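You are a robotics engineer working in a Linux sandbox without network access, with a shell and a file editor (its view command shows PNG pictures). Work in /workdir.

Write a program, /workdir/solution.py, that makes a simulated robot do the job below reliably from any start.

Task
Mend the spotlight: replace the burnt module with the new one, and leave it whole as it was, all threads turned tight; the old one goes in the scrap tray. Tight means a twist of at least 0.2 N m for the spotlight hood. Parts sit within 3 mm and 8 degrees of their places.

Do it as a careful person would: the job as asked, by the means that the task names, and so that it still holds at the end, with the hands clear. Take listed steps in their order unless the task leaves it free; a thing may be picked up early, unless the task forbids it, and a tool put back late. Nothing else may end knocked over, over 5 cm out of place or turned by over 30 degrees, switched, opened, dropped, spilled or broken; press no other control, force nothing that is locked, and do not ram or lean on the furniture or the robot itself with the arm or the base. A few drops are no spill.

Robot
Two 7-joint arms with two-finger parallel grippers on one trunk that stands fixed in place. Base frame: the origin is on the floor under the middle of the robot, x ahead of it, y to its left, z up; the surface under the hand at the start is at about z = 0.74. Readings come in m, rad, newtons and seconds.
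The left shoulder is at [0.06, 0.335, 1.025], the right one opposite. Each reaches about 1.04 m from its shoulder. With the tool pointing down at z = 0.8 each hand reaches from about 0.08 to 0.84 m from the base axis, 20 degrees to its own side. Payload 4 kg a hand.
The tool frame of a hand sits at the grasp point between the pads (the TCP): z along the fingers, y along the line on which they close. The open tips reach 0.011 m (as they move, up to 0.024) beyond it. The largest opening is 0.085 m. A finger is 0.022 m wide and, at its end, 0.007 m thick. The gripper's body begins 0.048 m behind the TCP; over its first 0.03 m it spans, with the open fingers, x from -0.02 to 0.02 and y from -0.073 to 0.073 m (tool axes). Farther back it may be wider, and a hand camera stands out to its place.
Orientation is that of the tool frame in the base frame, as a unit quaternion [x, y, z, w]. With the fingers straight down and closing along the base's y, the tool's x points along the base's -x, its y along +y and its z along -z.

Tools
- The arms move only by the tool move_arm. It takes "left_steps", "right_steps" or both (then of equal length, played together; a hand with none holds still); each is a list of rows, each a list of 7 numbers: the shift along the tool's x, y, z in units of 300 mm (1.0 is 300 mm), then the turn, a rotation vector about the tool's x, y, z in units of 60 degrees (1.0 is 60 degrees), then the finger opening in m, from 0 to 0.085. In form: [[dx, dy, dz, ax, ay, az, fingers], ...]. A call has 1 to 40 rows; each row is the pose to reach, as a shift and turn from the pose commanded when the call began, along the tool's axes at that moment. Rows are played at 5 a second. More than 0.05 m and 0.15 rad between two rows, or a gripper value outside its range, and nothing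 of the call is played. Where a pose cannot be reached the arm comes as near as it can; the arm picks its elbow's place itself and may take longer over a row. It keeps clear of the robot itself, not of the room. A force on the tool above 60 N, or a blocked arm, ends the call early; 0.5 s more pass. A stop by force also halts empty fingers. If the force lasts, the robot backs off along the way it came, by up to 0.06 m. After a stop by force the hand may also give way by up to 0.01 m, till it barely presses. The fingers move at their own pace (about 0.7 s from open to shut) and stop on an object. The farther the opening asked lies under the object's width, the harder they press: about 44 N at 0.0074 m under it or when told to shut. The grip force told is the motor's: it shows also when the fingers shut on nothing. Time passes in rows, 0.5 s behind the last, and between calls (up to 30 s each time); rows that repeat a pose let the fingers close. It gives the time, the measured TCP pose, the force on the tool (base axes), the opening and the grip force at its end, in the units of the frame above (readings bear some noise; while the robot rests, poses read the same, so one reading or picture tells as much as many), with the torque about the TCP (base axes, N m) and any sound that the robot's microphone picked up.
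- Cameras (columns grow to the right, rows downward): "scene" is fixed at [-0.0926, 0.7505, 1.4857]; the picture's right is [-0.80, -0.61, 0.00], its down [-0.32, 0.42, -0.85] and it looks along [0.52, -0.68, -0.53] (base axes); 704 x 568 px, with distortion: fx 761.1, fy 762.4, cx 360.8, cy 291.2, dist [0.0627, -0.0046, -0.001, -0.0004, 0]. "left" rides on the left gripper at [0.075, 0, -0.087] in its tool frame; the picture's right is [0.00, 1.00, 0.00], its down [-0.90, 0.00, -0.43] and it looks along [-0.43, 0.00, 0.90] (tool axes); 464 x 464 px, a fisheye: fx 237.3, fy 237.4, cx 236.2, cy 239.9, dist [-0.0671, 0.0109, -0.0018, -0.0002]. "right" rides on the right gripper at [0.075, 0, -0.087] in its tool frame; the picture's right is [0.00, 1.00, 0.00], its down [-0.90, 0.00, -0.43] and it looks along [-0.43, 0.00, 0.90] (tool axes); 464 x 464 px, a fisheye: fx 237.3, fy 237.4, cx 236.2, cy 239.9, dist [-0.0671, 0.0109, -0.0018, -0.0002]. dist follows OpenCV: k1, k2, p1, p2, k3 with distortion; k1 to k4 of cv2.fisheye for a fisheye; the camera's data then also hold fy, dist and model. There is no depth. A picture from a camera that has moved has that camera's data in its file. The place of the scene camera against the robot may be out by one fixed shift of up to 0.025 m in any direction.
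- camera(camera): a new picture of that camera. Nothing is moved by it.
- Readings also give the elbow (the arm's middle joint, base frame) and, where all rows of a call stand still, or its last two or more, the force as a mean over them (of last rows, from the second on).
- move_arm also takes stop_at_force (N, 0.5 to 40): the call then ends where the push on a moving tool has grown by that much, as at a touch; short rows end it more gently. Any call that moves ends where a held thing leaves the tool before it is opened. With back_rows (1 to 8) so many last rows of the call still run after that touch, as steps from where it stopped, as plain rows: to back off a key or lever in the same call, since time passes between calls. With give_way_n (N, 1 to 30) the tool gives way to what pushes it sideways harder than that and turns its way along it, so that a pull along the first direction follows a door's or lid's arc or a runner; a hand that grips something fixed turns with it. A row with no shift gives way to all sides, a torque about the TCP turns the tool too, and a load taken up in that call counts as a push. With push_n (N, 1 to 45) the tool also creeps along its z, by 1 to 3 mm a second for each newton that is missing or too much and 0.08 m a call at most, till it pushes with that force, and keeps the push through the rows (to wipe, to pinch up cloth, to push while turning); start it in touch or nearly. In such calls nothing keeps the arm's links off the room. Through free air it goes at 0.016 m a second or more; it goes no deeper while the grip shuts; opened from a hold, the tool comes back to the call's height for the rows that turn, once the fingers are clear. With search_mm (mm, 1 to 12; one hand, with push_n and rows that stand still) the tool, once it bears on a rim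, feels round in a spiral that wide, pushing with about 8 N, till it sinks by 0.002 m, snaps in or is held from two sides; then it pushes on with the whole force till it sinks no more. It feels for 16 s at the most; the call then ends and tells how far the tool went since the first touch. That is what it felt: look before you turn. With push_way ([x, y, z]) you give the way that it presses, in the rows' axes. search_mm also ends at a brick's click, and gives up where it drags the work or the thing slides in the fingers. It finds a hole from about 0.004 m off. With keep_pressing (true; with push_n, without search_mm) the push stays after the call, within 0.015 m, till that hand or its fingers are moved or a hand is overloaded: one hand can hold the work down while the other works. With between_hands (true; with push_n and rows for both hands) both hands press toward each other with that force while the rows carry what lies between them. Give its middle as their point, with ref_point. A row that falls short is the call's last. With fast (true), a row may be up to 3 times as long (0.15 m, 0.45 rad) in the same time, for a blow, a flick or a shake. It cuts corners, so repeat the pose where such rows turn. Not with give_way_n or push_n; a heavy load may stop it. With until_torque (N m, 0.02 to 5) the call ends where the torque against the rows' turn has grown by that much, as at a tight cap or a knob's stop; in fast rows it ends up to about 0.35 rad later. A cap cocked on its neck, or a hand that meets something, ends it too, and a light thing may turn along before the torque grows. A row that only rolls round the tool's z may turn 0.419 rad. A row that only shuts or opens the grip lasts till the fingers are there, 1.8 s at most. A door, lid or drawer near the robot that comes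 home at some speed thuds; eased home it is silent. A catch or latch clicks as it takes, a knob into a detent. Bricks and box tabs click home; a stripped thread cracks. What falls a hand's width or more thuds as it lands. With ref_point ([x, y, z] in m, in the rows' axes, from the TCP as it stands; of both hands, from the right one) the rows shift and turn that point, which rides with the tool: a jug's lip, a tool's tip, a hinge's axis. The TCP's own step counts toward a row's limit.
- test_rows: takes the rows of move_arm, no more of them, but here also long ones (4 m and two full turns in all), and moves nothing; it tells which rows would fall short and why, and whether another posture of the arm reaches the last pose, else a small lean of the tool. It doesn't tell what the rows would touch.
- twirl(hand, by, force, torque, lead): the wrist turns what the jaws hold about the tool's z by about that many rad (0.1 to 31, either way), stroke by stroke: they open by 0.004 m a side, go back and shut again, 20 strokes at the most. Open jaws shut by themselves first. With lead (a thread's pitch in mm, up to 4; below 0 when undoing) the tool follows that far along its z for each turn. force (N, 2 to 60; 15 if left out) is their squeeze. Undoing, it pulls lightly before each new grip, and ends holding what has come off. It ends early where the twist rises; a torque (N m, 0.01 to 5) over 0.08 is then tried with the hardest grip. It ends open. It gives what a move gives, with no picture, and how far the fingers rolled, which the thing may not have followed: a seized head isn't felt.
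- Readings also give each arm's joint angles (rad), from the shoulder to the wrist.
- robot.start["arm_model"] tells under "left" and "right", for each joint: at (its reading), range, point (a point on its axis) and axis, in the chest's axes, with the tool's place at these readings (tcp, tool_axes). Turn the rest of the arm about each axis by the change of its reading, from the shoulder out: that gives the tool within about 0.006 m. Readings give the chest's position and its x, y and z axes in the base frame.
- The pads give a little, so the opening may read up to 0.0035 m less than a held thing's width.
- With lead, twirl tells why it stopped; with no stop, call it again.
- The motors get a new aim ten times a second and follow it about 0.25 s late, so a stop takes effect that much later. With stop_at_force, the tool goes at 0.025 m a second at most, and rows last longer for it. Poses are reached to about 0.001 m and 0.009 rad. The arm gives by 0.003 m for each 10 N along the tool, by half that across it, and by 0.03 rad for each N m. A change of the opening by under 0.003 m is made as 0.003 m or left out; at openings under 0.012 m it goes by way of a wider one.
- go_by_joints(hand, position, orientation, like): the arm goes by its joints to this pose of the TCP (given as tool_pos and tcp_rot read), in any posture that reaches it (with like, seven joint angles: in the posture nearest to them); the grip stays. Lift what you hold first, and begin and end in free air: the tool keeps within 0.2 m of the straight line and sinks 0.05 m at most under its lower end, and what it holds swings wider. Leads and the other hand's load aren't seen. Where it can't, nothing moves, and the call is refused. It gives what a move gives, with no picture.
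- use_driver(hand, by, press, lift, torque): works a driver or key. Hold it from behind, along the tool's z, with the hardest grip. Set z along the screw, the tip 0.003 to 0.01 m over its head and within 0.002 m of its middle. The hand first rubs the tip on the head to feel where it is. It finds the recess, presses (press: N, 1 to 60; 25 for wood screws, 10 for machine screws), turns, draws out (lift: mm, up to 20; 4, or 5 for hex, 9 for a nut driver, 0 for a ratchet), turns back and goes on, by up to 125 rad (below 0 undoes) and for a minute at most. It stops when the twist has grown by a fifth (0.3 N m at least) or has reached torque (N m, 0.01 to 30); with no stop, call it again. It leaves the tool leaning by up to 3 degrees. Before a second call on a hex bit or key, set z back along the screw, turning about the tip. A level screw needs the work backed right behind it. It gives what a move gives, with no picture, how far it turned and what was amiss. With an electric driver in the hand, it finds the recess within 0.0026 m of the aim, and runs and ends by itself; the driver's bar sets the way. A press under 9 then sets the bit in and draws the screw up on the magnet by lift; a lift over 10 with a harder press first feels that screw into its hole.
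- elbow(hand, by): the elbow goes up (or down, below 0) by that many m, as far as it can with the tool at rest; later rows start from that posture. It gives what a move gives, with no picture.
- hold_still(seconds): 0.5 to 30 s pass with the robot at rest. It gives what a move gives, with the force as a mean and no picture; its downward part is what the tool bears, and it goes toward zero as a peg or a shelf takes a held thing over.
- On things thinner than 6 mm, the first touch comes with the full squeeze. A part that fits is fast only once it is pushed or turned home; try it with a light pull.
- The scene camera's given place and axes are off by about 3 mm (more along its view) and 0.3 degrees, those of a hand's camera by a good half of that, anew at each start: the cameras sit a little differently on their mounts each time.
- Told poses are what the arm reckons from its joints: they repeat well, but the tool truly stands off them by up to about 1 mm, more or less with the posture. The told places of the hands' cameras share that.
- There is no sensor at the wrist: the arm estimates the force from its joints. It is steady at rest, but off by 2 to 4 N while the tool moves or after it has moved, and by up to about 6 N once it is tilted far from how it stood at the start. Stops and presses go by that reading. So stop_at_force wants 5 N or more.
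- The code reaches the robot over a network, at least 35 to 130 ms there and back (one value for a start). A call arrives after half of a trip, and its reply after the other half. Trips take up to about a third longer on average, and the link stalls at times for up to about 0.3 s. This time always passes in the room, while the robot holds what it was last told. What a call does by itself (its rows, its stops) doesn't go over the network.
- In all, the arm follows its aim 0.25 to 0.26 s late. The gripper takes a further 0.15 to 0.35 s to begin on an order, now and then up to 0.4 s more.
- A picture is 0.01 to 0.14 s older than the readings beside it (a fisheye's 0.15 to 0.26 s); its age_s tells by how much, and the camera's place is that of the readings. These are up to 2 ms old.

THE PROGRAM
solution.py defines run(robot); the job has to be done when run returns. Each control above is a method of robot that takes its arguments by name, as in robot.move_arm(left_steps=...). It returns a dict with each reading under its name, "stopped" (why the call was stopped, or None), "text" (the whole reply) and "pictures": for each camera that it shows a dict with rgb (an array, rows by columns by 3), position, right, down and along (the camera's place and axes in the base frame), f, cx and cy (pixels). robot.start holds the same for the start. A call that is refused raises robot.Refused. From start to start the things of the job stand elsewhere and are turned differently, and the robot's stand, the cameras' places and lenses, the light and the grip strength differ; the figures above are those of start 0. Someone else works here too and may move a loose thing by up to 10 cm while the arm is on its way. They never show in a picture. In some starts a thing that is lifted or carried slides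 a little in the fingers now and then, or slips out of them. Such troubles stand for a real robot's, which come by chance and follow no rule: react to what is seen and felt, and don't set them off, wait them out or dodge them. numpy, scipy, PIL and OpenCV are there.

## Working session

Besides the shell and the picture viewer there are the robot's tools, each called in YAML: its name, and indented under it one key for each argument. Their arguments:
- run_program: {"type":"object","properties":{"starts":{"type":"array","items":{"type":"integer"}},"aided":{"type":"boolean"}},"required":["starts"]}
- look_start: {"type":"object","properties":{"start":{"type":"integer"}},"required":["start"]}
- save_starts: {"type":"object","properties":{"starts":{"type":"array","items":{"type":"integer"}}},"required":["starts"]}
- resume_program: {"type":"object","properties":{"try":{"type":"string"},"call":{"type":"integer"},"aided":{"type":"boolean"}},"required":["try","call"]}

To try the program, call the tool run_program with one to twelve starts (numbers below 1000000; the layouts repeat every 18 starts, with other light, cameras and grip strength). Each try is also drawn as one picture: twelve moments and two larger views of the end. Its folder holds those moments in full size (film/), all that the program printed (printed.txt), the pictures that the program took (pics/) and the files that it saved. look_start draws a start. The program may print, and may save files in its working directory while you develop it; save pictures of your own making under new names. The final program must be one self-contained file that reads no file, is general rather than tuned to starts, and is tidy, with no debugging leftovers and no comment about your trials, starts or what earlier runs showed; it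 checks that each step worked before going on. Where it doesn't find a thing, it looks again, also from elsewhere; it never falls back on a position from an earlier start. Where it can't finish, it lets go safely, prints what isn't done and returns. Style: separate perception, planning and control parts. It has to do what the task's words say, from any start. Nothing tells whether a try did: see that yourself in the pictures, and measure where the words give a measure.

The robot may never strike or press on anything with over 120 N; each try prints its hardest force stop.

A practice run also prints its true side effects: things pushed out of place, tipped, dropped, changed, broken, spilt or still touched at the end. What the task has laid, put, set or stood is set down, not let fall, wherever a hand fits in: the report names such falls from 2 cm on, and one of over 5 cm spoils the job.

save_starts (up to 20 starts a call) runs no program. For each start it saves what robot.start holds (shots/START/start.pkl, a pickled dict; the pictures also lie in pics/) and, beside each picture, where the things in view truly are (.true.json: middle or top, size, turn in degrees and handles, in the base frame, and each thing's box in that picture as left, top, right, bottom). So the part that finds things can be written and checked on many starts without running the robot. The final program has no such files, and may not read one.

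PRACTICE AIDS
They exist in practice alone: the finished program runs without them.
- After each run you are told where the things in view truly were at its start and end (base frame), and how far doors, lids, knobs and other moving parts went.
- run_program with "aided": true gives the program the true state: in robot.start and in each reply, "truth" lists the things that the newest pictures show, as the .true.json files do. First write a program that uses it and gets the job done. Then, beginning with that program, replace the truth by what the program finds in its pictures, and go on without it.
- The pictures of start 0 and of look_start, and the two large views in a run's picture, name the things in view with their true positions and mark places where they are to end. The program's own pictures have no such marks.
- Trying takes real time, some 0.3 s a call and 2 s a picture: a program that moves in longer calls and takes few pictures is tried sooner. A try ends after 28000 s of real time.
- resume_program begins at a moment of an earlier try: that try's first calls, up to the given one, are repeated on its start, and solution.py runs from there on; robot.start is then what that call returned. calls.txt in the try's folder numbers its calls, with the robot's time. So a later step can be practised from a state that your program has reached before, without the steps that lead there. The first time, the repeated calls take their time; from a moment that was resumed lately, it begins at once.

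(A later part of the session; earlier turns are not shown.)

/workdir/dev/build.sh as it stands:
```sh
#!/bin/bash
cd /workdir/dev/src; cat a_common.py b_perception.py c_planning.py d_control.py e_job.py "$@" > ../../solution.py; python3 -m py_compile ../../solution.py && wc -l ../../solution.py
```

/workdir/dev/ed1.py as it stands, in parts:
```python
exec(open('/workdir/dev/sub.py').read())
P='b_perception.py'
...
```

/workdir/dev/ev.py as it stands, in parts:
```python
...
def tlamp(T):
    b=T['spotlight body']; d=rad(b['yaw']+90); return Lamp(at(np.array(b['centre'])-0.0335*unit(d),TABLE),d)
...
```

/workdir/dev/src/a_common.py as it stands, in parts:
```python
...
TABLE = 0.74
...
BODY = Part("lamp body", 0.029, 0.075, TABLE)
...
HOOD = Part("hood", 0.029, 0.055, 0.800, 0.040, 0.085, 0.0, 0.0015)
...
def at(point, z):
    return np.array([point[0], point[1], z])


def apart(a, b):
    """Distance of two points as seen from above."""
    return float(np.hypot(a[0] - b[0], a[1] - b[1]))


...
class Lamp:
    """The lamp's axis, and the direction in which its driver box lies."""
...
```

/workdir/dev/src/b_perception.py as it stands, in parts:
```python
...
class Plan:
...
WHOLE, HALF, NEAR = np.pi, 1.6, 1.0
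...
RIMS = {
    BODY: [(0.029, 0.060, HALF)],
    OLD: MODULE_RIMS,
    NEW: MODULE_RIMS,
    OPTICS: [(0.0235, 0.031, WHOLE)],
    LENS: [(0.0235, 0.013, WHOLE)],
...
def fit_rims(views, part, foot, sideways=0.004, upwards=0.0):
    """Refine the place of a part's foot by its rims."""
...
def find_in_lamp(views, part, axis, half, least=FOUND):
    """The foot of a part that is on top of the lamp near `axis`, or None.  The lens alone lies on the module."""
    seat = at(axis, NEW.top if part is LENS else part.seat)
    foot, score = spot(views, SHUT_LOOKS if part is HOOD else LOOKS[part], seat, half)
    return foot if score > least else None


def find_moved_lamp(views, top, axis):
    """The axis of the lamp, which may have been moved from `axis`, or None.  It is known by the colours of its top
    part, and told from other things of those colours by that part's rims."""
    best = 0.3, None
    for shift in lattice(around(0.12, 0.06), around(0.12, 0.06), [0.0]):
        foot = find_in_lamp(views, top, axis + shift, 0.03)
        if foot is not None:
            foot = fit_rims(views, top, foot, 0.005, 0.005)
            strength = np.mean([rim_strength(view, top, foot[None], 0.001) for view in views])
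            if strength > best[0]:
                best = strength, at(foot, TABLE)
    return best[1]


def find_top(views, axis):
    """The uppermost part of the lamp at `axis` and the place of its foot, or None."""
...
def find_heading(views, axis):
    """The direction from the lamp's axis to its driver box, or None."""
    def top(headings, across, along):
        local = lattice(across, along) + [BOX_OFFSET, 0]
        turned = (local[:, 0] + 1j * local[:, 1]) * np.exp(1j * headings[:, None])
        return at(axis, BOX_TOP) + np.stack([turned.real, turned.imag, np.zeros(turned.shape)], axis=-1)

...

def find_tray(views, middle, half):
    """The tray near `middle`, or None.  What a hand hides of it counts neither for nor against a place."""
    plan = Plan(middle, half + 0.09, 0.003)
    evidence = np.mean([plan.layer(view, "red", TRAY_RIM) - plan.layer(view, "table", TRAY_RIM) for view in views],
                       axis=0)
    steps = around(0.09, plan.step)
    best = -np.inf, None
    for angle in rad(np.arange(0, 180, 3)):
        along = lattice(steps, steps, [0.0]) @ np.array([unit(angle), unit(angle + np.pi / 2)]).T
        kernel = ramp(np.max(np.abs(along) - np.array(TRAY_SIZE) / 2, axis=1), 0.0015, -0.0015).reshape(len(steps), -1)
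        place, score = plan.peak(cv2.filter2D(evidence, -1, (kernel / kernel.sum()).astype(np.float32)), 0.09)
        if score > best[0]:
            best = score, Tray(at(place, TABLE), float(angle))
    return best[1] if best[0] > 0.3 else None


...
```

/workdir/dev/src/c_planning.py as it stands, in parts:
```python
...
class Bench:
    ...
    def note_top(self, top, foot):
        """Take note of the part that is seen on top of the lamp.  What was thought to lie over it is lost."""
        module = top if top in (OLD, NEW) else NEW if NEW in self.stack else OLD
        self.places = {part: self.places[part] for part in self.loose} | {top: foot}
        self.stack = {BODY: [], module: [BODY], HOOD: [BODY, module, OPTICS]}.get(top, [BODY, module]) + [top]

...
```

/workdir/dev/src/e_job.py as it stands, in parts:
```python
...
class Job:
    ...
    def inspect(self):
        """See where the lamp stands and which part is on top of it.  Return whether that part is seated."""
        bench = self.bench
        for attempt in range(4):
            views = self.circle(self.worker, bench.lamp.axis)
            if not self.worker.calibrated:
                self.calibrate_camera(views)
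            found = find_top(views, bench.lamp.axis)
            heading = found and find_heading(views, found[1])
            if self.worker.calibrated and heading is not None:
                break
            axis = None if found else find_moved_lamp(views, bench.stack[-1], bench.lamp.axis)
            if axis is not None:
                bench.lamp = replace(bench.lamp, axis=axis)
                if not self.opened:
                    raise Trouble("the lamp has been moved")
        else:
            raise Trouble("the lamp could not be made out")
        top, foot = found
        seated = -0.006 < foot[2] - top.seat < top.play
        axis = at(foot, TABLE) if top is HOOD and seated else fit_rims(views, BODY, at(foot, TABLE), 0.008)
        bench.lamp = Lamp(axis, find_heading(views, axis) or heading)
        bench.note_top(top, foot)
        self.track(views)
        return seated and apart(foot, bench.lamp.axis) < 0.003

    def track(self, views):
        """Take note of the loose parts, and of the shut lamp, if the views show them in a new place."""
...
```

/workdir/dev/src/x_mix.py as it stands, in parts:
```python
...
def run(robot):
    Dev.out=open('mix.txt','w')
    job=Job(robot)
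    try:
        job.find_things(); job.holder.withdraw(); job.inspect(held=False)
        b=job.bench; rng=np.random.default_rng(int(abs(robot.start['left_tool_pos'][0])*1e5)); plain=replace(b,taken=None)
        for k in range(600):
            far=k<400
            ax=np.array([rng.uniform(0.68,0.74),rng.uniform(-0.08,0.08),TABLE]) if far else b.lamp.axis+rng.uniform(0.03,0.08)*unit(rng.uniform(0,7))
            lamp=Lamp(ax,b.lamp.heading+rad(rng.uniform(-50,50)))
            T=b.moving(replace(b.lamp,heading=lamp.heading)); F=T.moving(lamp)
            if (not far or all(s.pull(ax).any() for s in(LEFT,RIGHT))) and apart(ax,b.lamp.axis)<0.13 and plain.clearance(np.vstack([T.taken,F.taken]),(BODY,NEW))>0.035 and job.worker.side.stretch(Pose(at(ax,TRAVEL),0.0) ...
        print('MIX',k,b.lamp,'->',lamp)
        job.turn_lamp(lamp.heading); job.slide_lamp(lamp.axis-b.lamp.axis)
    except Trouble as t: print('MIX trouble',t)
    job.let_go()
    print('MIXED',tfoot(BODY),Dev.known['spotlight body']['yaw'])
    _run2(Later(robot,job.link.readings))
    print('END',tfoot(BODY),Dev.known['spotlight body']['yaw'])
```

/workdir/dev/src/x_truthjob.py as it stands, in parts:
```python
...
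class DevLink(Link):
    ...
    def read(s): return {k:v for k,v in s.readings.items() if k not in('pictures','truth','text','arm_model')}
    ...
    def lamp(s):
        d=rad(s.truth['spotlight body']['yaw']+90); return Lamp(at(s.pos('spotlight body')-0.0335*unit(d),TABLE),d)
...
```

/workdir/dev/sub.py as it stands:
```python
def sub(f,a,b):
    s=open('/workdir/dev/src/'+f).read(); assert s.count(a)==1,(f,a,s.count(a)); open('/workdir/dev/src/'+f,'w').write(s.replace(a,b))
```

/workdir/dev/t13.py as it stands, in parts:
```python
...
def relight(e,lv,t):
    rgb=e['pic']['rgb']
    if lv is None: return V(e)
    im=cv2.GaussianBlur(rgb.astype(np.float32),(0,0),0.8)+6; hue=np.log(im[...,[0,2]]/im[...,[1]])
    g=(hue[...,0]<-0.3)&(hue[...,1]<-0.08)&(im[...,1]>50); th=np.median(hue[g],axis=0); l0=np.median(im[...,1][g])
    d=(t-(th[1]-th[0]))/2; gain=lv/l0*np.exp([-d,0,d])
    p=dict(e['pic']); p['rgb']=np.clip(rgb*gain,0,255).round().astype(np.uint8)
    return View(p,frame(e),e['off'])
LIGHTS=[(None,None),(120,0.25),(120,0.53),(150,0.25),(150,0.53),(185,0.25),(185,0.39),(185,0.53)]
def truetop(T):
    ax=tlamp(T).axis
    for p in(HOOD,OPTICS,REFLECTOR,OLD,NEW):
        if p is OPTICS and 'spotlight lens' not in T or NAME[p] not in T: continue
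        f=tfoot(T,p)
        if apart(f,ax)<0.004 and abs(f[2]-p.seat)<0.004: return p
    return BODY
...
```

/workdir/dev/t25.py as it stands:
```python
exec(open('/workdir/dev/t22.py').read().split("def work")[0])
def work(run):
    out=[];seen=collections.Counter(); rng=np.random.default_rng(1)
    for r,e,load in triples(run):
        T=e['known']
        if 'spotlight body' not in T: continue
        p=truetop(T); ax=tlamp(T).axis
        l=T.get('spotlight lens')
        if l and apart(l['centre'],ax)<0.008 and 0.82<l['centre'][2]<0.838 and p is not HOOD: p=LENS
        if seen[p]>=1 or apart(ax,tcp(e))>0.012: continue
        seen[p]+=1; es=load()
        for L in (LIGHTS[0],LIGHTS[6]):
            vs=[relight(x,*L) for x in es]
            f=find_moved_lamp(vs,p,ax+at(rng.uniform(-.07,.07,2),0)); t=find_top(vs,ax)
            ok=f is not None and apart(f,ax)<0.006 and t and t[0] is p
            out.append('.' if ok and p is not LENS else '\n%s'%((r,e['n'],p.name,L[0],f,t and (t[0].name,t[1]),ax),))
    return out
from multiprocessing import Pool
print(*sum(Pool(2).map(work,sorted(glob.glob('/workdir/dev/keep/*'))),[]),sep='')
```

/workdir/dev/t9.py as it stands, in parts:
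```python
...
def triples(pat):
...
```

```bash
cd /workdir && sed -i 's/inspect(held=False)/inspect()/' dev/src/x_mix.py && python3 - <<'E'
exec(open('dev/sub.py').read())
sub('e_job.py','''            heading = found and find_heading(views, found[1])
            if self.worker.calibrated and heading is not None:
''','''            lamp = found and find_lamp_under(views, *found)
            if self.worker.calibrated and lamp:
''')
sub('e_job.py','''        seated = -0.006 < foot[2] - top.seat < top.play
        axis = at(foot, TABLE) if top is HOOD and seated else fit_rims(views, BODY, at(foot, TABLE), 0.008)
        bench.lamp = Lamp(axis, find_heading(views, axis) or heading)
        bench.note_top(top, foot)
        self.track(views)
        return seated and apart(foot, bench.lamp.axis) < 0.003
''','''        bench.lamp = lamp
        bench.note_top(top, foot)
        self.track(views)
        return -0.006 < foot[2] - top.seat < top.play and apart(foot, lamp.axis) < 0.003
''')
sub('b_perception.py','''def find_tray(views, middle, half):''','''def find_lamp_under(views, top, foot):
    """The lamp whose top part is seen at a place, or None.  Unless the hood is down, the body shows its axis."""
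    axis = at(foot, TABLE)
    if top is not HOOD or foot[2] > HOOD.seat + HOOD.play:
        axis = fit_rims(views, BODY, axis, 0.008)
    heading = find_heading(views, axis)
    return None if heading is None else Lamp(axis, heading)


def find_tray(views, middle, half):''')
E
cat > dev/t28.py <<'E'
exec(open('/workdir/dev/t22.py').read().split("def work")[0])
def work(run):
    out=[]
    for r,e,load in triples(run):
        T=e['known']
        if 'spotlight body' not in e['truth'] or truetop(T) is not BODY: continue
        ax=tlamp(T).axis; es=load()
        for L in (LIGHTS[0],LIGHTS[1],LIGHTS[6]):
            vs=[relight(x,*L) for x in es]
            RIMS[BODY]=[(0.0243,0.068,WHOLE)]; a=fit_rims(vs,BODY,ax,0.003)
            RIMS[BODY]=[(0.029,0.060,HALF)]; t=find_top(vs,ax); b=find_lamp_under(vs,*t).axis
            out.append((t[0].name[:6],round(1000*apart(a,b),1)))
    return out
from multiprocessing import Pool
print(sum(Pool(2).map(work,sorted(glob.glob('/workdir/dev/keep/*'))),[]))
E
python3 dev/t28.py; python3 dev/t25.py | cut -c1-200 | tail -12
```

```text
[('lamp b', 0.1), ('lamp b', 0.2), ('lamp b', 0.1), ('lamp b', 0.3), ('lamp b', 0.2), ('lamp b', 0.4), ('lamp b', 0.1), ('lamp b', 0.1), ('lamp b', 0.2), ('lamp b', 0.1), ('lamp b', 0.1), ('lamp b', 0.2), ('lamp b', 0.3), ('lamp b', 0.4), ('lamp b', 0.3), ('lamp b', 0.1), ('lamp b', 0.1), ('lamp b', 0.1), ('lamp b', 0.1), ('lamp b', 0.2), ('lamp b', 0.1), ('lamp b', 0.2), ('lamp b', 0.2), ('lamp b', 0.3), ('lamp b', 0.1), ('lamp b', 0.1), ('lamp b', 0.2), ('lamp b', 0.2), ('lamp b', 0.3), ('lamp b', 0.3), ('lamp b', 0.1), ('lamp b', 0.1), ('lamp b', 0.1), ('lamp b', 0.2), ('lamp b', 0.2), ('lamp b', 0.2), ('lamp b', 0.2), ('lamp b', 0.2), ('lamp b', 0.2), ('lamp b', 0.2), ('lamp b', 0.2), ('lamp b',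 0.2), ('lamp b', 0.2), ('lamp b', 0.2), ('lamp b', 0.2), ('lamp b', 0.3), ('lamp b', 0.3), ('lamp b', 0.3), ('lamp b', 0.1), ('lamp b', 0.0), ('lamp b', 0.1), ('lamp b', 0.4), ('lamp b', 0.4), ('lamp b', 0.4), ('lamp b', 0.2), ('lamp b', 0.2), ('lamp b', 0.1), ('lamp b', 0.2), ('lamp b', 0.2), ('lamp b', 0.2), ('lamp b', 0.2), ('lamp b', 0.1), ('lamp b', 0.1), ('lamp b', 0.3), ('lamp b', 0.3), ('lamp b', 0.3), ('lamp b', 0.1), ('lamp b', 0.1), ('lamp b', 0.1), ('lamp b', 0.6), ('lamp b', 0.6), ('lamp b', 0.5), ('lamp b', 0.1), ('lamp b', 0.1), ('lamp b', 0.0), ('lamp b', 0.1), ('lamp b', 0.1), ('lamp b', 0.2), ('lamp b', 0.1), ('lamp b', 0.1), ('lamp b', 0.3), ('lamp b', 0.1), ('lamp b', 0.1), ('lamp b', 0.1), ('lamp b', 0.1), ('lamp b', 0.2), ('lamp b', 0.3), ('lamp b', 0.1), ('lamp b', 0.1), ('lamp b', 0.0), ('lamp b', 0.3), ('lamp b', 0.3), ('lamp b', 0.4), ('lamp b', 0.4), ('lamp b', 0.3), ('lamp b', 0.4), ('lamp b', 0.1), ('lamp b', 0.1), ('lamp b', 0.1)]
('028_start47', 220, 'lens', None, array([0.682, 0.067, 0.74 ]), ('lens', array([0.682, 0.067, 0.822])), array([0.68 , 0.069, 0.74 ]))
('028_start47', 220, 'lens', 185, array([0.682, 0.067, 0.74 ]), ('lens', array([0.682, 0.067, 0.822])), array([0.68 , 0.069, 0.74 ]))..........................
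('028_start92', 142, 'lamp body', None, array([ 0.547, -0.039,  0.74 ]), ('lamp body', array([ 0.644, -0.012,  0.74 ])), array([ 0.645, -0.011,  0.74 ]))
('028_start92', 142, 'lamp body', 185, array([ 0.546, -0.039,  0.74 ]), ('lamp body', array([ 0.644, -0.012,  0.74 ])), array([ 0.645, -0.011,  0.74 ]))....
('030_start47', 113, 'lamp body', None, array([0.717, 0.101, 0.74 ]), ('lens and reflector', array([0.714, 0.101, 0.819])), array([0.713, 0.102, 0.74 ]))
('030_start47', 113, 'lamp body', 185, array([0.717, 0.099, 0.74 ]), ('lens and reflector', array([0.713, 0.101, 0.819])), array([0.713, 0.102, 0.74 ]))..............
('031_start63', 127, 'lamp body', None, array([ 0.606, -0.189,  0.74 ]), ('lamp body', array([ 0.648, -0.102,  0.74 ])), array([ 0.648, -0.102,  0.74 ]))
('031_start63', 127, 'lamp body', 185, array([ 0.606, -0.189,  0.74 ]), ('lamp body', array([ 0.648, -0.102,  0.74 ])), array([ 0.648, -0.102,  0.74 ]))..
('031_start63', 179, 'lens', None, array([ 0.644, -0.1  ,  0.74 ]), ('lens', array([ 0.644, -0.1  ,  0.822])), array([ 0.648, -0.101,  0.74 ]))
('031_start63', 179, 'lens', 185, array([ 0.644, -0.1  ,  0.74 ]), ('lens', array([ 0.644, -0.1  ,  0.822])), array([ 0.648, -0.101,  0.74 ]))........
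('031_start92', 121, 'lamp body', None, array([ 0.561, -0.085,  0.74 ]), ('lamp body', array([ 0.65 , -0.041,  0.74 ])), array([ 0.65, -0.04,  0.74]))
('031_start92', 121, 'lamp body', 185, array([ 0.561, -0.084,  0.74 ]), ('lamp body', array([ 0.65 , -0.041,  0.74 ])), array([ 0.65, -0.04,  0.74]))....
```

```bash
cd /workdir && python3 - <<'E'
exec(open('dev/sub.py').read())
sub('b_perception.py','find_in_lamp(views, top, axis + shift, 0.03)','find_in_lamp(views, top, axis + shift, 0.03, least=0.8)')
E
python3 dev/t25.py | grep -v "'lens'" | cut -c1-170 | tail -8; python3 dev/t24.py | grep "lean\|other"; dev/build.sh x_dev.py; python3 -m pyflakes solution.py 2>&1 | head
```

```text
........................................
('030_start47', 113, 'lamp body', None, array([0.717, 0.101, 0.74 ]), ('lens and reflector', array([0.714, 0.101, 0.819])), array([0.713, 0.102, 0.74 ]))
('030_start47', 113, 'lamp body', 185, array([0.717, 0.099, 0.74 ]), ('lens and reflector', array([0.713, 0.101, 0.819])), array([0.713, 0.102, 0.74 ]))..................
('lean', 'hood') 50 ok 50 none 0 maxerr 0.005 min strength 0.49 t 1.9 WRONG []
('other', 'hood') 114 ok 8 none 106 maxerr 0.004 min strength 0.0 t 1.4 WRONG []
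1845 ../../solution.py
python3.13: No module named pyflakes
```

```bash
cd /workdir && dev/build.sh x_dev.py x_drop.py
```

```text
1878 ../../solution.py
```

run_program:
  starts: [73,76,79,82,85,88]
  aided: true

```text
start 73: the program ran to its end; ended at 1390 s after 642 calls; force stops 0; side effects: none; picture: runs/032_start73/film.png
truly, at the start (base frame, m): spotlight body middle [0.584, 0.048, 0.777], turned -39.0 degrees; module middle [0.541, -0.113, 0.747], turned -22.0 degrees; spotlight lens middle [0.563, 0.022, 0.844], turned -39.0 degrees; spotlight hood middle [0.563, 0.022, 0.827], turned -39.0 degrees; scrap tray top [0.582, 0.285, 0.744], turned -52.0 degrees; scrap tray middle [0.582, 0.285, 0.756], turned -52.0 degrees; leaflet middle [0.865, 0.103, 0.873], turned -94.0 degrees
truly, at the end (base frame, m): 
Interrupted: the lamp has been moved.
Interrupted: the burnt module slipped in the fingers.
Interrupted: the lens and reflector slipped in the fingers.
The spotlight is mended, and the burnt module is in the scrap tray.

start 76: the program ran to its end; ended at 1505 s after 674 calls; force stops 0; side effects: none; picture: runs/032_start76/film.png
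truly, at the start (base frame, m): spotlight body middle [0.711, -0.113, 0.777], turned -78.0 degrees; module middle [0.45, -0.104, 0.747], turned -32.0 degrees; spotlight lens middle [0.678, -0.12, 0.844], turned -78.0 degrees; spotlight hood middle [0.678, -0.12, 0.827], turned -78.0 degrees; scrap tray top [0.692, 0.117, 0.744], turned 105.0 degrees; scrap tray middle [0.692, 0.117, 0.756], turned 105.0 degrees; leaflet middle [0.914, 0.02, 0.873], turned -90.0 degrees
truly, at the end (base frame, m): spotlight body middle [0.708, -0.113, 0.777], turned -78.0 degrees; spotlight lens middle [0.676, -0.118, 0.844], turned -68.0 degrees; spotlight hood middle [0.675, -0.12, 0.827], turned 42.0 degrees; burnt module middle [0.686, 0.116, 0.751], turned -9.0 degrees; scrap tray top [0.692, 0.117, 0.744], turned 105.0 degrees; yellow lamp middle [0.44, -0.82, 0.792], turned -90.0 degrees; red lamp middle [0.516, -0.82, 0.792], turned -90.0 degrees
Interrupted: the lamp has been moved.
Interrupted: the fingers did not close on the hood.
Interrupted: the lens and reflector slipped in the fingers.
Interrupted: the reflector slipped in the fingers.
Interrupted: the lens slipped in the fingers.
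The spotlight is mended, and the burnt module is in the scrap tray.

start 79: the program ran to its end; ended at 1491 s after 666 calls; force stops 0; side effects: none; picture: runs/032_start79/film.png
truly, at the start (base frame, m): spotlight body middle [0.544, -0.004, 0.777], turned -126.0 degrees; module middle [0.562, -0.161, 0.747], turned 108.0 degrees; spotlight lens middle [0.517, 0.016, 0.844], turned -126.0 degrees; spotlight hood middle [0.517, 0.016, 0.827], turned -126.0 degrees; scrap tray top [0.553, 0.268, 0.744], turned -54.0 degrees; leaflet middle [0.831, -0.049, 0.873], turned -87.0 degrees; scrap tray middle [0.553, 0.268, 0.756], turned -54.0 degrees
truly, at the end (base frame, m): spotlight body middle [0.511, -0.042, 0.777], turned -166.0 degrees; spotlight lens middle [0.502, -0.008, 0.844], turned -168.0 degrees; spotlight hood middle [0.503, -0.009, 0.828], turned -144.0 degrees; burnt module middle [0.59, 0.094, 0.747], turned -172.0 degrees; scrap tray top [0.553, 0.268, 0.744], turned -54.0 degrees; scrap tray middle [0.553, 0.268, 0.756], turned -54.0 degrees; red lamp middle [0.466, -0.82, 0.792], turned -90.0 degrees
Interrupted: the fingers did not close on the hood.
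Interrupted: the hood slipped in the fingers.
Interrupted: the hood slipped in the fingers.
Interrupted: the lamp did not turn with its hood.
Interrupted: the right hand did not get to [ 0.52  -0.036  0.827].
Interrupted: the lamp could not be made out.
Interrupted: the lamp could not be made out.
Interrupted: the lamp could not be made out.
Interrupted: the lamp could not be made out.
Interrupted: the lamp could not be made out.
Not done: close the lamp and tighten its hood; put the lamp back as it stood; put the burnt module in the tray.

start 82: the program ran to its end; ended at 1770 s after 895 calls; force stops 0; side effects: spot hood on the floor; picture: runs/032_start82/film.png
truly, at the start (base frame, m): spotlight body middle [0.682, 0.032, 0.777], turned -93.0 degrees; module middle [0.737, -0.116, 0.747], turned -115.0 degrees; spotlight lens middle [0.649, 0.034, 0.844], turned -93.0 degrees; spotlight hood middle [0.649, 0.034, 0.827], turned -93.0 degrees; scrap tray top [0.757, 0.232, 0.744], turned -60.0 degrees; scrap tray middle [0.757, 0.232, 0.756], turned -60.0 degrees
truly, at the end (base frame, m): spotlight body middle [0.666, 0.004, 0.777], turned -148.0 degrees; module middle [0.648, 0.032, 0.815], turned -148.0 degrees; reflector middle [0.649, 0.031, 0.83], turned -177.0 degrees; spotlight lens middle [0.649, 0.031, 0.844], turned -176.0 degrees; burnt module middle [0.559, 0.184, 0.747], turned -138.0 degrees; scrap tray top [0.76, 0.233, 0.744], turned -61.0 degrees; yellow lamp middle [0.54, -0.77, 0.792], turned -90.0 degrees; long divider middle [0.407, -0.85, 0.773], turned -90.0 degrees
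Interrupted: the lamp has been moved.
Interrupted: the hood slipped in the fingers.
Interrupted: not found: hood.
Interrupted: not found: hood.
Interrupted: not found: hood.
Interrupted: not found: hood.
Interrupted: not found: hood.
Interrupted: not found: hood.
Interrupted: not found: hood.
Interrupted: not found: hood.
Not done: close the lamp and tighten its hood; put the lamp back as it stood; put the burnt module in the tray.

start 85: the program ran to its end; ended at 1130 s after 510 calls; force stops 0; side effects: none; picture: runs/032_start85/film.png
truly, at the start (base frame, m): spotlight body middle [0.512, -0.009, 0.777], turned -102.0 degrees; module middle [0.614, -0.251, 0.747], turned 7.0 degrees; spotlight lens middle [0.479, -0.002, 0.844], turned -102.0 degrees; spotlight hood middle [0.479, -0.002, 0.827], turned -102.0 degrees; scrap tray top [0.5, 0.163, 0.744], turned -98.0 degrees; scrap tray middle [0.5, 0.163, 0.756], turned -98.0 degrees
truly, at the end (base frame, m): spotlight body middle [0.51, -0.012, 0.777], turned -104.0 degrees; spotlight hood middle [0.478, -0.003, 0.828], turned -35.0 degrees; burnt module middle [0.495, 0.173, 0.751], turned -104.0 degrees; scrap tray top [0.501, 0.164, 0.744], turned -98.0 degrees; scrap tray middle [0.501, 0.164, 0.756], turned -98.0 degrees
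Interrupted: the lamp has been moved.
Interrupted: the new module slipped in the fingers.
Interrupted: the fingers met something on their way to the hood.
Interrupted: the hood slipped in the fingers.
Interrupted: the hood lies where the left hand cannot take it.
The spotlight is mended, and the burnt module is in the scrap tray.

start 88: the program ran to its end; ended at 1176 s after 563 calls; force stops 0; side effects: none; picture: runs/032_start88/film.png
truly, at the start (base frame, m): spotlight body middle [0.566, -0.049, 0.777], turned -64.0 degrees; module middle [0.661, -0.198, 0.747], turned 82.0 degrees; spotlight lens middle [0.536, -0.064, 0.844], turned -64.0 degrees; spotlight hood middle [0.536, -0.064, 0.827], turned -64.0 degrees; scrap tray top [0.727, 0.171, 0.744], turned -98.0 degrees
truly, at the end (base frame, m): spotlight body middle [0.567, -0.044, 0.777], turned -59.0 degrees; spotlight lens middle [0.54, -0.06, 0.844], turned -69.0 degrees; spotlight hood middle [0.539, -0.061, 0.827], turned 54.0 degrees; burnt module middle [0.724, 0.168, 0.751], turned 164.0 degrees; scrap tray top [0.727, 0.171, 0.744], turned -98.0 degrees
Interrupted: the lamp has been moved.
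Interrupted: the fingers met something on their way to the hood.
Interrupted: the lens and reflector slipped in the fingers.
Interrupted: the lamp has been moved.
Interrupted: the burnt module slipped in the fingers.
Interrupted: the burnt module slipped in the fingers.
The spotlight is mended, and the burnt module is in the scrap tray.
```

```bash
cd /workdir && for r in 032_start79 032_start82; do mkdir -p dev/keep/$r; cp -r runs/$r/{pics,log.pkl,calls.pkl,dev.txt} dev/keep/$r/; done; grep -n "put_in hood" runs/032_start79/dev.txt | tail -1; tac runs/032_start79/dev.txt | awk '{print} /put_in hood/{exit}' | tac | sed 's/np.float64//g; s/array//g; s/  */ /g' | cut -c1-330 | head -32; echo; grep "DROP\|TROUBLE" runs/032_start82/dev.txt | head -6 | cut -c1-150
```

```text
97: 888 #382  put_in hood
 888 #382 put_in hood
 888 #382 pick_up left hood
 896 #385 -> sight hood moved 0.6 [0.3797 0.0491 0.74 ] err [-0.3 0.1 0. ]
 902 #388 -> sight hood moved 0.9 [0.3794 0.0499 0.74 ] err [-0.6 0.9 0. ]
 904 #390 carry left [0.517 0.018 0.84 ] y255 l0 0.74
 918 #393 seat [0.5168 0.0181 0.856 ] 0.806
 918 #394 -> look_at_part hood foot [0.5187 0.0198 0.8704] err [0.7 0.8 0.4] in hand [ 1.8 0.3 38.9] tilt 0
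 928 #400 -> look_at_part hood foot [0.5167 0.0174 0.8057] err [ 0.7 0.4 -0.3] in hand [ 1.8 0.3 39.7] tilt 0
 928 #400 screw_on
1038 #433 STOP stopped in row 21 (left hand): the torque grew by the amount asked; the commanded pose is now the measured one
1045 #436 tighten 0.02
1060 #450 -> tighten True 0.02 [0.31, 0.29, 0.39, 0.24, 0.26, 0.16, 0.3, 0.38, 0.34, 0.34, 0.35, 0.29, 0.47, 0.5] [34.0, 34.0, 33.0, 32.0, 31.0, 30.0, 30.0, 29.0, 28.0, 27.0, 26.0, 25.0, 24.0, 23.0]
1071 #458 -> inspect hood True dz 0.2 err [0.3 0.4 0.2] off axis [0. 0.] axis [0.5163 0.0174] hd -82.8 -83.0
1071 #458 release_lamp
1080 #462 turn_lamp -0.6370451769779303
1103 #474 -> inspect hood True dz 0.0 err [-0.4 0.5 0. ] off axis [0. 0.] axis [0.5166 0.0175] hd -43.0 -43.0
1103 #474 TROUBLE in turn_lamp the lamp did not turn with its hood
1103 #474 let_go
1122 #482 -> inspect hood True dz 0.2 err [-0.5 0.6 0.2] off axis [0. 0.] axis [0.5165 0.0176] hd -43.0 -43.0
1122 #482 find_loose_parts
1168 #505 -> examine burnt module [0.5905 0.0945 0.748 ] tilt 0 true [0.59, 0.094, 0.747] 0
1168 #505 stand_up ('burnt module', ([0.5905, 0.0945, 0.748 ]), ([0., 0., 1.]))
1179 #508 make_ready
1189 #514 -> inspect hood True dz 0.4 err [-0.6 0.6 0.4] off axis [0. 0.] axis [0.5164 0.0176] hd -43.0 -43.0
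1189 #514 turn_lamp -1.435533309765336
1213 #526 -> inspect hood True dz 0.2 err [-0.5 -0.2 0.2] off axis [0. 0.] axis [0.5165 0.0178] hd -79.5 -80.0
1213 #526 DROP-FIB hold_lamp [0.0728 0.038 0. ]
1213 #526 hold_lamp
1222 #529 TROUBLE in hold_lamp the right hand did not get to [ 0.52 -0.036 0.827]
1222 #529 TROUBLE in make_ready the right hand did not get to [ 0.52 -0.036 0.827]
1222 #529 let_go
1277 #560 TROUBLE in inspect the lamp could not be made out

   4 #4    DROP-FIB make_ready [ 0.0723 -0.0169  0.    ]
 116 #42     DROP-FIB hold_lamp [0.0546 0.0152 0.    ]
 124 #45       TROUBLE in hold_lamp the lamp has been moved
 124 #45     TROUBLE in make_ready the lamp has been moved
 467 #207    DROP-FIB pick_up [ 0.0804 -0.0131  0.    ]
 537 #244    DROP hood d 0.016 foot [0.6555 0.0502 0.8701]
```

```bash
cd /workdir && python3 - <<'E'
import pickle,numpy as np,glob
from scipy.spatial.transform import Rotation as Ro
def show(f,lo,hi,side):
    C=pickle.load(open(f'runs/{f}/calls.pkl','rb'))
    for c in C:
        if lo<=c['n']<=hi and c['control']!='camera' and 'inspect' not in c['tag']:
            r=c['read']; T=c['truth']; M=Ro.from_quat(r[side+'_tcp_rot']).as_matrix()
            print(c['n'],'/'.join(c['tag'].split('/')[-4:-1])[-32:],'yaw %.1f'%np.degrees(np.arctan2(M[1,1],M[0,1])),r[side+'_gripper_width'],r[side+'_wrist_force'],r[side+'_wrist_torque'][2],r[('left' if side=='right' else 'right')+'_wrist_torque'][2],T.get('spotlight hood',{}).get('yaw'),T.get('spotlight body',{}).get('yaw'))
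show('032_start79',430,468,'left')
E
grep "tighten\|turn_lamp" runs/031_start63/dev.txt | sed 's/np.float64//g; s/  */ /g'| cut -c1-300
```

```text
430 crew_on/open_fingers/set_fingers yaw -135.4 0.0683 [0.0, 0.7, -0.6] 0.06 0.09 -31.0 -172.0
431 screw_on/go/move yaw -15.3 0.0683 [-0.1, 1.4, -0.9] 0.02 0.11 -31.0 -172.0
432 screw_on/grip/set_fingers yaw -15.3 0.0576 [-1.0, 1.6, -0.3] -0.19 -0.03 -31.0 -173.0
433 put_in/screw_on/move yaw -122.5 0.0576 [-0.9, -0.8, 0.4] -0.28 0.16 -138.0 -173.0
434 crew_on/open_fingers/set_fingers yaw -122.0 0.0689 [-0.1, 0.1, 0.6] 0.02 0.04 -138.0 -173.0
435 screw_on/go/move yaw -14.5 0.0689 [-1.2, 1.0, 0.2] 0.02 0.35 -138.0 -173.0
436 screw_on/grip/set_fingers yaw -14.5 0.0568 [-0.5, 0.5, 0.0] -0.03 0.31 -138.0 -173.0
437 screw_on/tighten/move yaw -15.0 0.0568 [1.1, -1.1, 0.6] 0.33 -0.11 -139.0 -173.0
438 screw_on/tighten/move yaw -15.7 0.0568 [1.0, -0.8, -0.1] 0.31 0.2 -139.0 -173.0
439 screw_on/tighten/move yaw -16.7 0.0568 [1.5, -2.1, 0.2] 0.41 0.15 -140.0 -173.0
440 screw_on/tighten/move yaw -17.5 0.0568 [0.7, -1.4, 0.3] 0.26 0.14 -141.0 -173.0
441 screw_on/tighten/move yaw -18.2 0.0568 [1.4, -1.8, 0.2] 0.28 -0.13 -142.0 -173.0
442 screw_on/tighten/move yaw -19.2 0.0568 [-1.1, 0.5, 1.2] 0.18 -0.12 -143.0 -173.0
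443 screw_on/tighten/move yaw -20.0 0.0568 [0.3, -0.2, 1.2] 0.32 -0.14 -143.0 -173.0
444 screw_on/tighten/move yaw -20.8 0.0568 [0.5, 0.3, 0.5] 0.4 -0.13 -144.0 -173.0
445 screw_on/tighten/move yaw -21.8 0.0568 [1.0, -0.3, 1.3] 0.36 -0.19 -145.0 -173.0
446 screw_on/tighten/move yaw -22.6 0.0568 [1.1, -0.6, 0.6] 0.36 -0.07 -146.0 -173.0
447 screw_on/tighten/move yaw -23.4 0.0568 [0.5, -0.4, 0.3] 0.37 -0.03 -147.0 -173.0
448 screw_on/tighten/move yaw -24.4 0.0568 [0.6, -0.6, -0.4] 0.31 0.09 -148.0 -173.0
449 screw_on/tighten/move yaw -25.1 0.0568 [2.7, -2.6, -0.6] 0.49 0.06 -149.0 -173.0
450 screw_on/tighten/move yaw -26.0 0.0568 [1.6, -1.8, -0.4] 0.52 0.03 -150.0 -173.0
451 release/open_fingers/set_fingers yaw -26.7 0.0852 [0.4, 0.5, -0.3] 0.13 -0.01 -150.0 -173.0
452 release/go/move yaw -26.7 0.0852 [-0.4, 0.6, 0.3] 0.08 0.07 -150.0 -173.0
459 se_lamp/open_fingers/set_fingers yaw 105.6 0.0852 [-1.4, -0.4, -0.4] -0.01 0.04 -149.0 -173.0
460 release_lamp/go/move yaw 105.6 0.0852 [-1.3, -0.1, -0.2] 0.03 0.08 -149.0 -173.0
461 travel/go/move yaw 105.5 0.0852 [-0.7, -0.1, 0.3] 0.02 0.0 -149.0 -173.0
462 release_lamp/withdraw yaw 105.6 0.0852 [-0.9, 0.0, 0.2] 0.04 0.03 -149.0 -173.0
463 travel/go/move yaw -172.6 0.0852 [-0.2, 0.9, -0.7] 0.05 0.03 -149.0 -173.0
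464 straddle/feel/move yaw -172.7 0.0852 [1.8, -1.0, 0.5] 0.07 0.02 -149.0 -173.0
465 turn_lamp/grip/set_fingers yaw -172.7 0.058 [1.5, -0.5, 3.0] 0.11 0.02 -150.0 -173.0
466 turn_lamp/go/move yaw -126.6 0.058 [1.9, -1.6, 0.3] 0.08 0.02 -104.0 -133.0
467 release/open_fingers/set_fingers yaw -126.6 0.0852 [0.7, 0.0, -1.7] 0.17 0.02 -104.0 -133.0
468 release/go/move yaw -126.6 0.0852 [1.5, -0.3, -0.2] 0.06 0.02 -104.0 -133.0
 24 #12 turn_lamp 1.0471975511965976
 887 #436 tighten 0.02
 898 #446 -> tighten True 0.02 [0.23, 0.31, 0.35, 0.34, 0.41, 0.39, 0.41, 0.36, 0.46, 0.47] [123.0, 123.0, 122.0, 121.0, 120.0, 119.0, 119.0, 118.0, 117.0, 116.0]
 920 #458 turn_lamp -0.1832595714594046
 945 #470 TROUBLE in turn_lamp the lamp did not turn with its hood
1016 #504 turn_lamp -0.1832595714594046
```

```bash
cd /workdir && cat > solution.py <<'E'
import numpy as np
from scipy.spatial.transform import Rotation as Ro
def run(robot):
    S='left'; O='right'
    def step(a,op=0.0,n=2):
        r=robot.move_arm(**{S+'_steps':[[0,0,0,0,0,a/(np.pi/3),op]]*n})
        T={t['name']:t for t in r.get('truth',[]) if 'centre' in t}; M=Ro.from_quat(r[S+'_tcp_rot']).as_matrix()
        ex=[l for l in r['text'].split('\n') if not l.startswith(('left','right','chest','time','taken'))]
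        h,b=T.get('spotlight hood',{}).get('yaw',np.nan),T.get('spotlight body',{}).get('yaw',np.nan)
        print('%.1f:%.2f/%.2f(%.0f,%.0f)'%(np.degrees(np.arctan2(M[1,1],M[0,1])),r[S+'_wrist_torque'][2],r[O+'_wrist_torque'][2],h-b,b),*ex,end=' ')
        return r[S+'_wrist_torque'][2]
    print([t for t in robot.start['truth'] if 'hood' in t['name']])
    for k in range(70):
        if step(0.015)>1.3: break
    print('\nback')
    for k in range(40): step(-0.015)
    print('\nopen'); step(0,0.07,4)
    for k in range(10): step(0.015,0.07)
    print()
    for k in range(6): step(-0.015,0.07)
E
```

```text
(no output)
```

resume_program:
  try: "runs/032_start79"
  call: 436
  aided: true

```text
start 79: the program ran to its end; ended at 1157 s after 107 calls; force stops 0; side effects: spot body is still touched; picture: runs/033_start79/film.png
truly, at the start (base frame, m): spotlight body middle [0.544, -0.004, 0.777], turned -126.0 degrees; module middle [0.562, -0.161, 0.747], turned 108.0 degrees; spotlight lens middle [0.517, 0.016, 0.844], turned -126.0 degrees; spotlight hood middle [0.517, 0.016, 0.827], turned -126.0 degrees; scrap tray top [0.553, 0.268, 0.744], turned -54.0 degrees; leaflet middle [0.831, -0.049, 0.873], turned -87.0 degrees; scrap tray middle [0.553, 0.268, 0.756], turned -54.0 degrees
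truly, at the end (base frame, m): spotlight body middle [0.52, -0.016, 0.778], turned -173.0 degrees; module middle [0.516, 0.017, 0.815], turned -173.0 degrees; spotlight lens middle [0.518, 0.017, 0.844], turned -173.0 degrees; spotlight hood middle [0.516, 0.017, 0.828], turned -123.0 degrees; burnt module middle [0.59, 0.094, 0.747], turned -172.0 degrees; scrap tray top [0.553, 0.268, 0.744], turned -54.0 degrees; scrap tray middle [0.553, 0.268, 0.756], turned -54.0 degrees; leaflet middle [0.831, -0.049, 0.873], turned -87.0 degrees
.40/0.08(26,-173) -24.2:0.39/-0.15(25,-173) -25.0:0.37/-0.01(24,-173) -26.2:0.56/-0.19(23,-173) -26.9:0.47/-0.17(23,-173) -27.6:0.47/-0.06(22,-173) -28.5:0.47/-0.15(21,-173) -29.3:0.33/-0.03(20,-173) -29.7:0.97/-0.59(20,-173) -30.3:0.84/-0.50(20,-174) -30.8:0.78/-0.40(20,-174) -31.4:0.95/-0.55(20,-174) -32.2:0.99/-0.35(20,-174) -32.9:1.09/-0.50(20,-175) -34.5:1.01/-0.63(20,-175) -35.0:1.01/-0.47(20,-175) -35.5:1.21/-0.61(20,-175) -36.9:1.07/-0.63(20,-174) -37.6:0.95/-0.35(19,-174) -38.4:0.97/-0.35(20,-174) -39.4:0.87/-0.44(20,-174) -40.3:0.85/-0.35(20,-174) -41.6:0.49/0.07(20,-174) -42.4:0.92/-0.17(20,-174) -43.1:0.72/-0.12(20,-174) -44.3:0.68/-0.16(20,-174) -45.3:0.57/-0.21(20,-174) -46.2:0.74/-0.17(20,-174) -46.8:0.58/-0.01(20,-174) -48.4:0.52/0.10(20,-173) -49.1:0.41/0.23(20,-173) -50.0:0.49/0.18(20,-173) -50.4:0.55/0.21(20,-174) -51.0:0.72/-0.21(20,-174) -51.7:0.61/-0.07(20,-174) -52.8:0.90/-0.26(20,-174) -53.3:0.67/-0.05(20,-174) -53.9:1.02/-0.40(20,-174) -54.4:1.14/-0.52(20,-175) -55.1:1.32/-0.73(20,-175) 
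back
-55.0:0.73/-0.18(20,-174) -54.7:0.53/-0.34(20,-174) -54.3:0.48/-0.30(20,-174) -53.8:0.14/0.04(20,-173) -53.4:-0.09/0.25(20,-173) -52.8:-0.20/0.34(20,-172) -52.2:-0.25/0.43(20,-172) -51.2:-0.22/0.44(21,-172) -50.3:-0.09/0.17(22,-172) -49.6:-0.25/0.40(23,-172) -48.8:-0.14/0.28(24,-172) -47.8:-0.31/0.53(25,-172) -46.8:-0.16/0.25(26,-172) -46.1:-0.11/0.36(26,-172) -45.0:-0.18/0.38(28,-172) -44.2:-0.21/0.64(28,-172) -43.3:-0.07/0.49(29,-172) -42.7:-0.13/0.57(30,-172) -41.5:0.08/0.31(31,-172) -41.0:0.03/0.21(32,-172) -39.9:-0.06/0.44(33,-172) -39.2:0.01/0.43(33,-172) -38.0:-0.05/0.45(34,-172) -37.4:0.01/0.23(35,-172) -36.3:-0.09/0.37(36,-172) -35.4:0.11/0.15(37,-172) -34.6:-0.08/0.24(38,-172) -33.8:-0.07/0.42(39,-172) -33.0:-0.15/0.32(39,-172) -32.0:-0.04/0.36(40,-172) -31.1:0.03/0.32(41,-172) -30.1:-0.10/0.30(42,-172) -29.2:0.05/0.20(43,-172) -28.2:0.05/-0.05(44,-172) -27.6:0.02/0.11(45,-172) -26.6:0.13/0.00(46,-172) -25.6:0.18/0.15(47,-172) -24.9:0.03/0.17(47,-172) -24.1:0.06/0.03(49,-173) -23.1:0.12/0.31(50,-173) 
open
-23.1:0.17/0.20(50,-173) -24.0:0.06/0.09(50,-173) -24.9:0.17/0.08(50,-173) -25.7:0.03/0.10(50,-173) -26.7:-0.02/0.15(50,-173) -27.3:0.05/0.13(50,-173) -28.2:0.10/0.13(50,-173) -29.1:0.00/0.19(50,-173) -29.9:-0.05/0.11(50,-173) -30.9:0.02/0.03(50,-173) -31.4:0.07/-0.05(50,-173) 
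-30.9:0.03/-0.06(50,-173) -29.9:0.18/-0.02(50,-173) -29.1:0.25/-0.15(50,-173) -28.2:0.10/-0.14(50,-173) -27.4:0.06/-0.01(50,-173) -26.5:0.14/-0.05(50,-173)
```

```bash
cd /workdir && python3 - <<'E'
import pickle,numpy as np,glob
w=lambda a:(a+180)%360-180
A={True:[],False:[]}
for f in sorted(glob.glob('runs/0[123]*/calls.pkl')):
    if int(f.split('/')[1][:3])<14: continue
    C=pickle.load(open(f,'rb')); tight=False; start=None
    for c in C:
        T=c['truth']; tag=c.get('tag','')
        if 'tighten' in tag: tight=True
        if 'spotlight hood' in T and 'spotlight body' in T:
            h,b=T['spotlight hood']['yaw'],T['spotlight body']['yaw']
            if 'turn_lamp/straddle' in tag: start=(h,b)
            if 'turn_lamp/release' in tag and start and w(h-start[0])>0:
                A[tight].append('%s %+.0f:%.0f'%(f.split('/')[1][1:].replace('_start','/'),w(h-start[0]),w(h-start[0]-b+start[1]))); start=None
print('before',*A[False],sep=' | '); print('after',*A[True],sep=' | ')
E
```

```text
before | 14/1 +3:0 | 14/17 +69:0 | 14/2 +11:0 | 14/4 +43:0 | 14/5 +34:0 | 14/9 +71:0 | 18/5 +34:0 | 19/1 +5:0 | 20/1 +5:0 | 21/20 +14:0 | 21/22 +42:0 | 21/24 +68:0 | 21/27 +69:0 | 21/30 +81:0 | 21/33 +15:0 | 21/34 +24:0 | 21/35 +69:0 | 23/19 +9:0 | 23/23 +34:0 | 23/23 +4:0 | 27/50 +41:0 | 27/50 +79:0 | 27/64 +47:0 | 27/64 +11:0 | 27/70 +3:0 | 27/70 +24:0 | 27/92 +13:0 | 28/51 +48:0 | 28/92 +13:0 | 29/92 +13:0 | 30/92 +14:0 | 31/63 +71:0 | 31/92 +14:0 | 32/73 +9:0 | 32/76 +44:1 | 32/88 +25:0
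after | 14/10 +54:6 | 14/13 +36:1 | 14/7 +46:2 | 21/29 +75:4 | 23/13 +40:2 | 23/28 +55:5 | 27/40 +45:3 | 27/47 +63:1 | 28/42 +16:2 | 29/47 +61:3 | 30/47 +72:3 | 32/79 +45:5 | 32/85 +39:1
```

```bash
cd /workdir && cat > solution.py <<'E'
import numpy as np
from scipy.spatial.transform import Rotation as Ro
def run(robot):
    S='left'
    def step(a,op=0.0,n=2,dz=0.0,**k):
        r=robot.move_arm(**{S+'_steps':[[0,0,dz/0.3,0,0,a/(np.pi/3),op]]*n},**k)
        T={t['name']:t for t in r.get('truth',[]) if 'centre' in t}; M=Ro.from_quat(r[S+'_tcp_rot']).as_matrix()
        ex=[l for l in r['text'].split('\n') if not l.startswith(('left','right','chest','time','taken'))]
        h,b=T.get('spotlight hood',{}).get('yaw',np.nan),T.get('spotlight body',{}).get('yaw',np.nan)
        print('%.0f:%.2f/%.0fN/%.1f(%.0f,%.0f)'%(np.degrees(np.arctan2(M[1,1],M[0,1])),r[S+'_wrist_torque'][2],r[S+'_wrist_force'][2],1000*r[S+'_tool_pos'][2]-840,h-b,b),*ex,end=' ')
    print('plain')
    for k in range(7): step(0.03)
    print('\ndown')
    for k in range(3): step(0,dz=0.003)
    for k in range(12): step(0.03)
    print('\npush')
    for k in range(6): step(0.03,n=4,push_n=30)
E
```

```text
(no output)
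```

resume_program:
  try: "runs/032_start79"
  call: 466
  aided: true

```text
start 79: the program ran to its end; ended at 1123 s after 28 calls; force stops 0; side effects: spot hood is still touched; picture: runs/034_start79/film.png
truly, at the start (base frame, m): spotlight body middle [0.544, -0.004, 0.777], turned -126.0 degrees; module middle [0.562, -0.161, 0.747], turned 108.0 degrees; spotlight lens middle [0.517, 0.016, 0.844], turned -126.0 degrees; spotlight hood middle [0.517, 0.016, 0.827], turned -126.0 degrees; scrap tray top [0.553, 0.268, 0.744], turned -54.0 degrees; leaflet middle [0.831, -0.049, 0.873], turned -87.0 degrees; scrap tray middle [0.553, 0.268, 0.756], turned -54.0 degrees
truly, at the end (base frame, m): spotlight body middle [0.531, -0.017, 0.777], turned -159.0 degrees; spotlight lens middle [0.521, 0.014, 0.844], turned -159.0 degrees; spotlight hood middle [0.519, 0.015, 0.827], turned -139.0 degrees; burnt module middle [0.59, 0.094, 0.747], turned -172.0 degrees; scrap tray top [0.553, 0.268, 0.744], turned -54.0 degrees; scrap tray middle [0.553, 0.268, 0.756], turned -54.0 degrees; leaflet middle [0.831, -0.049, 0.873], turned -87.0 degrees; yellow lamp middle [0.39, -0.82, 0.792], turned -90.0 degrees; red lamp middle [0.466, -0.82, 0.792], turned -90.0 degrees
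plain
-128:0.19/1N/0.6(29,-134) -129:0.15/1N/0.7(30,-136) -131:-0.01/1N/0.7(29,-137) -133:0.10/2N/0.7(29,-139) -135:0.12/2N/0.7(29,-141) -137:0.24/3N/0.6(29,-143) -138:0.23/2N/0.6(29,-144) 
down
-138:0.23/6N/0.6(29,-144) -138:0.24/11N/0.6(29,-144) -138:0.22/16N/0.6(29,-144) -140:0.45/17N/0.6(27,-144) -141:0.48/15N/0.4(27,-145) -143:0.42/16N/0.4(25,-145) -144:0.43/16N/0.4(24,-145) -146:0.31/17N/0.3(22,-145) -148:0.49/17N/0.3(20,-145) -150:0.47/16N/0.2(20,-146) -152:0.32/16N/-0.1(20,-148) -153:0.40/15N/-0.2(20,-149) -155:0.43/16N/-0.3(20,-151) -157:0.39/15N/-0.4(20,-152) -158:0.34/15N/-0.2(20,-154) 
push
-161:-0.02/20N/-10.6(20,-154) -163:0.07/29N/-14.7(20,-154) -163:0.60/31N/-14.7(20,-154) -165:0.67/30N/-14.5(20,-156) -167:0.67/30N/-14.5(20,-157) -169:0.62/30N/-14.7(20,-159)
```

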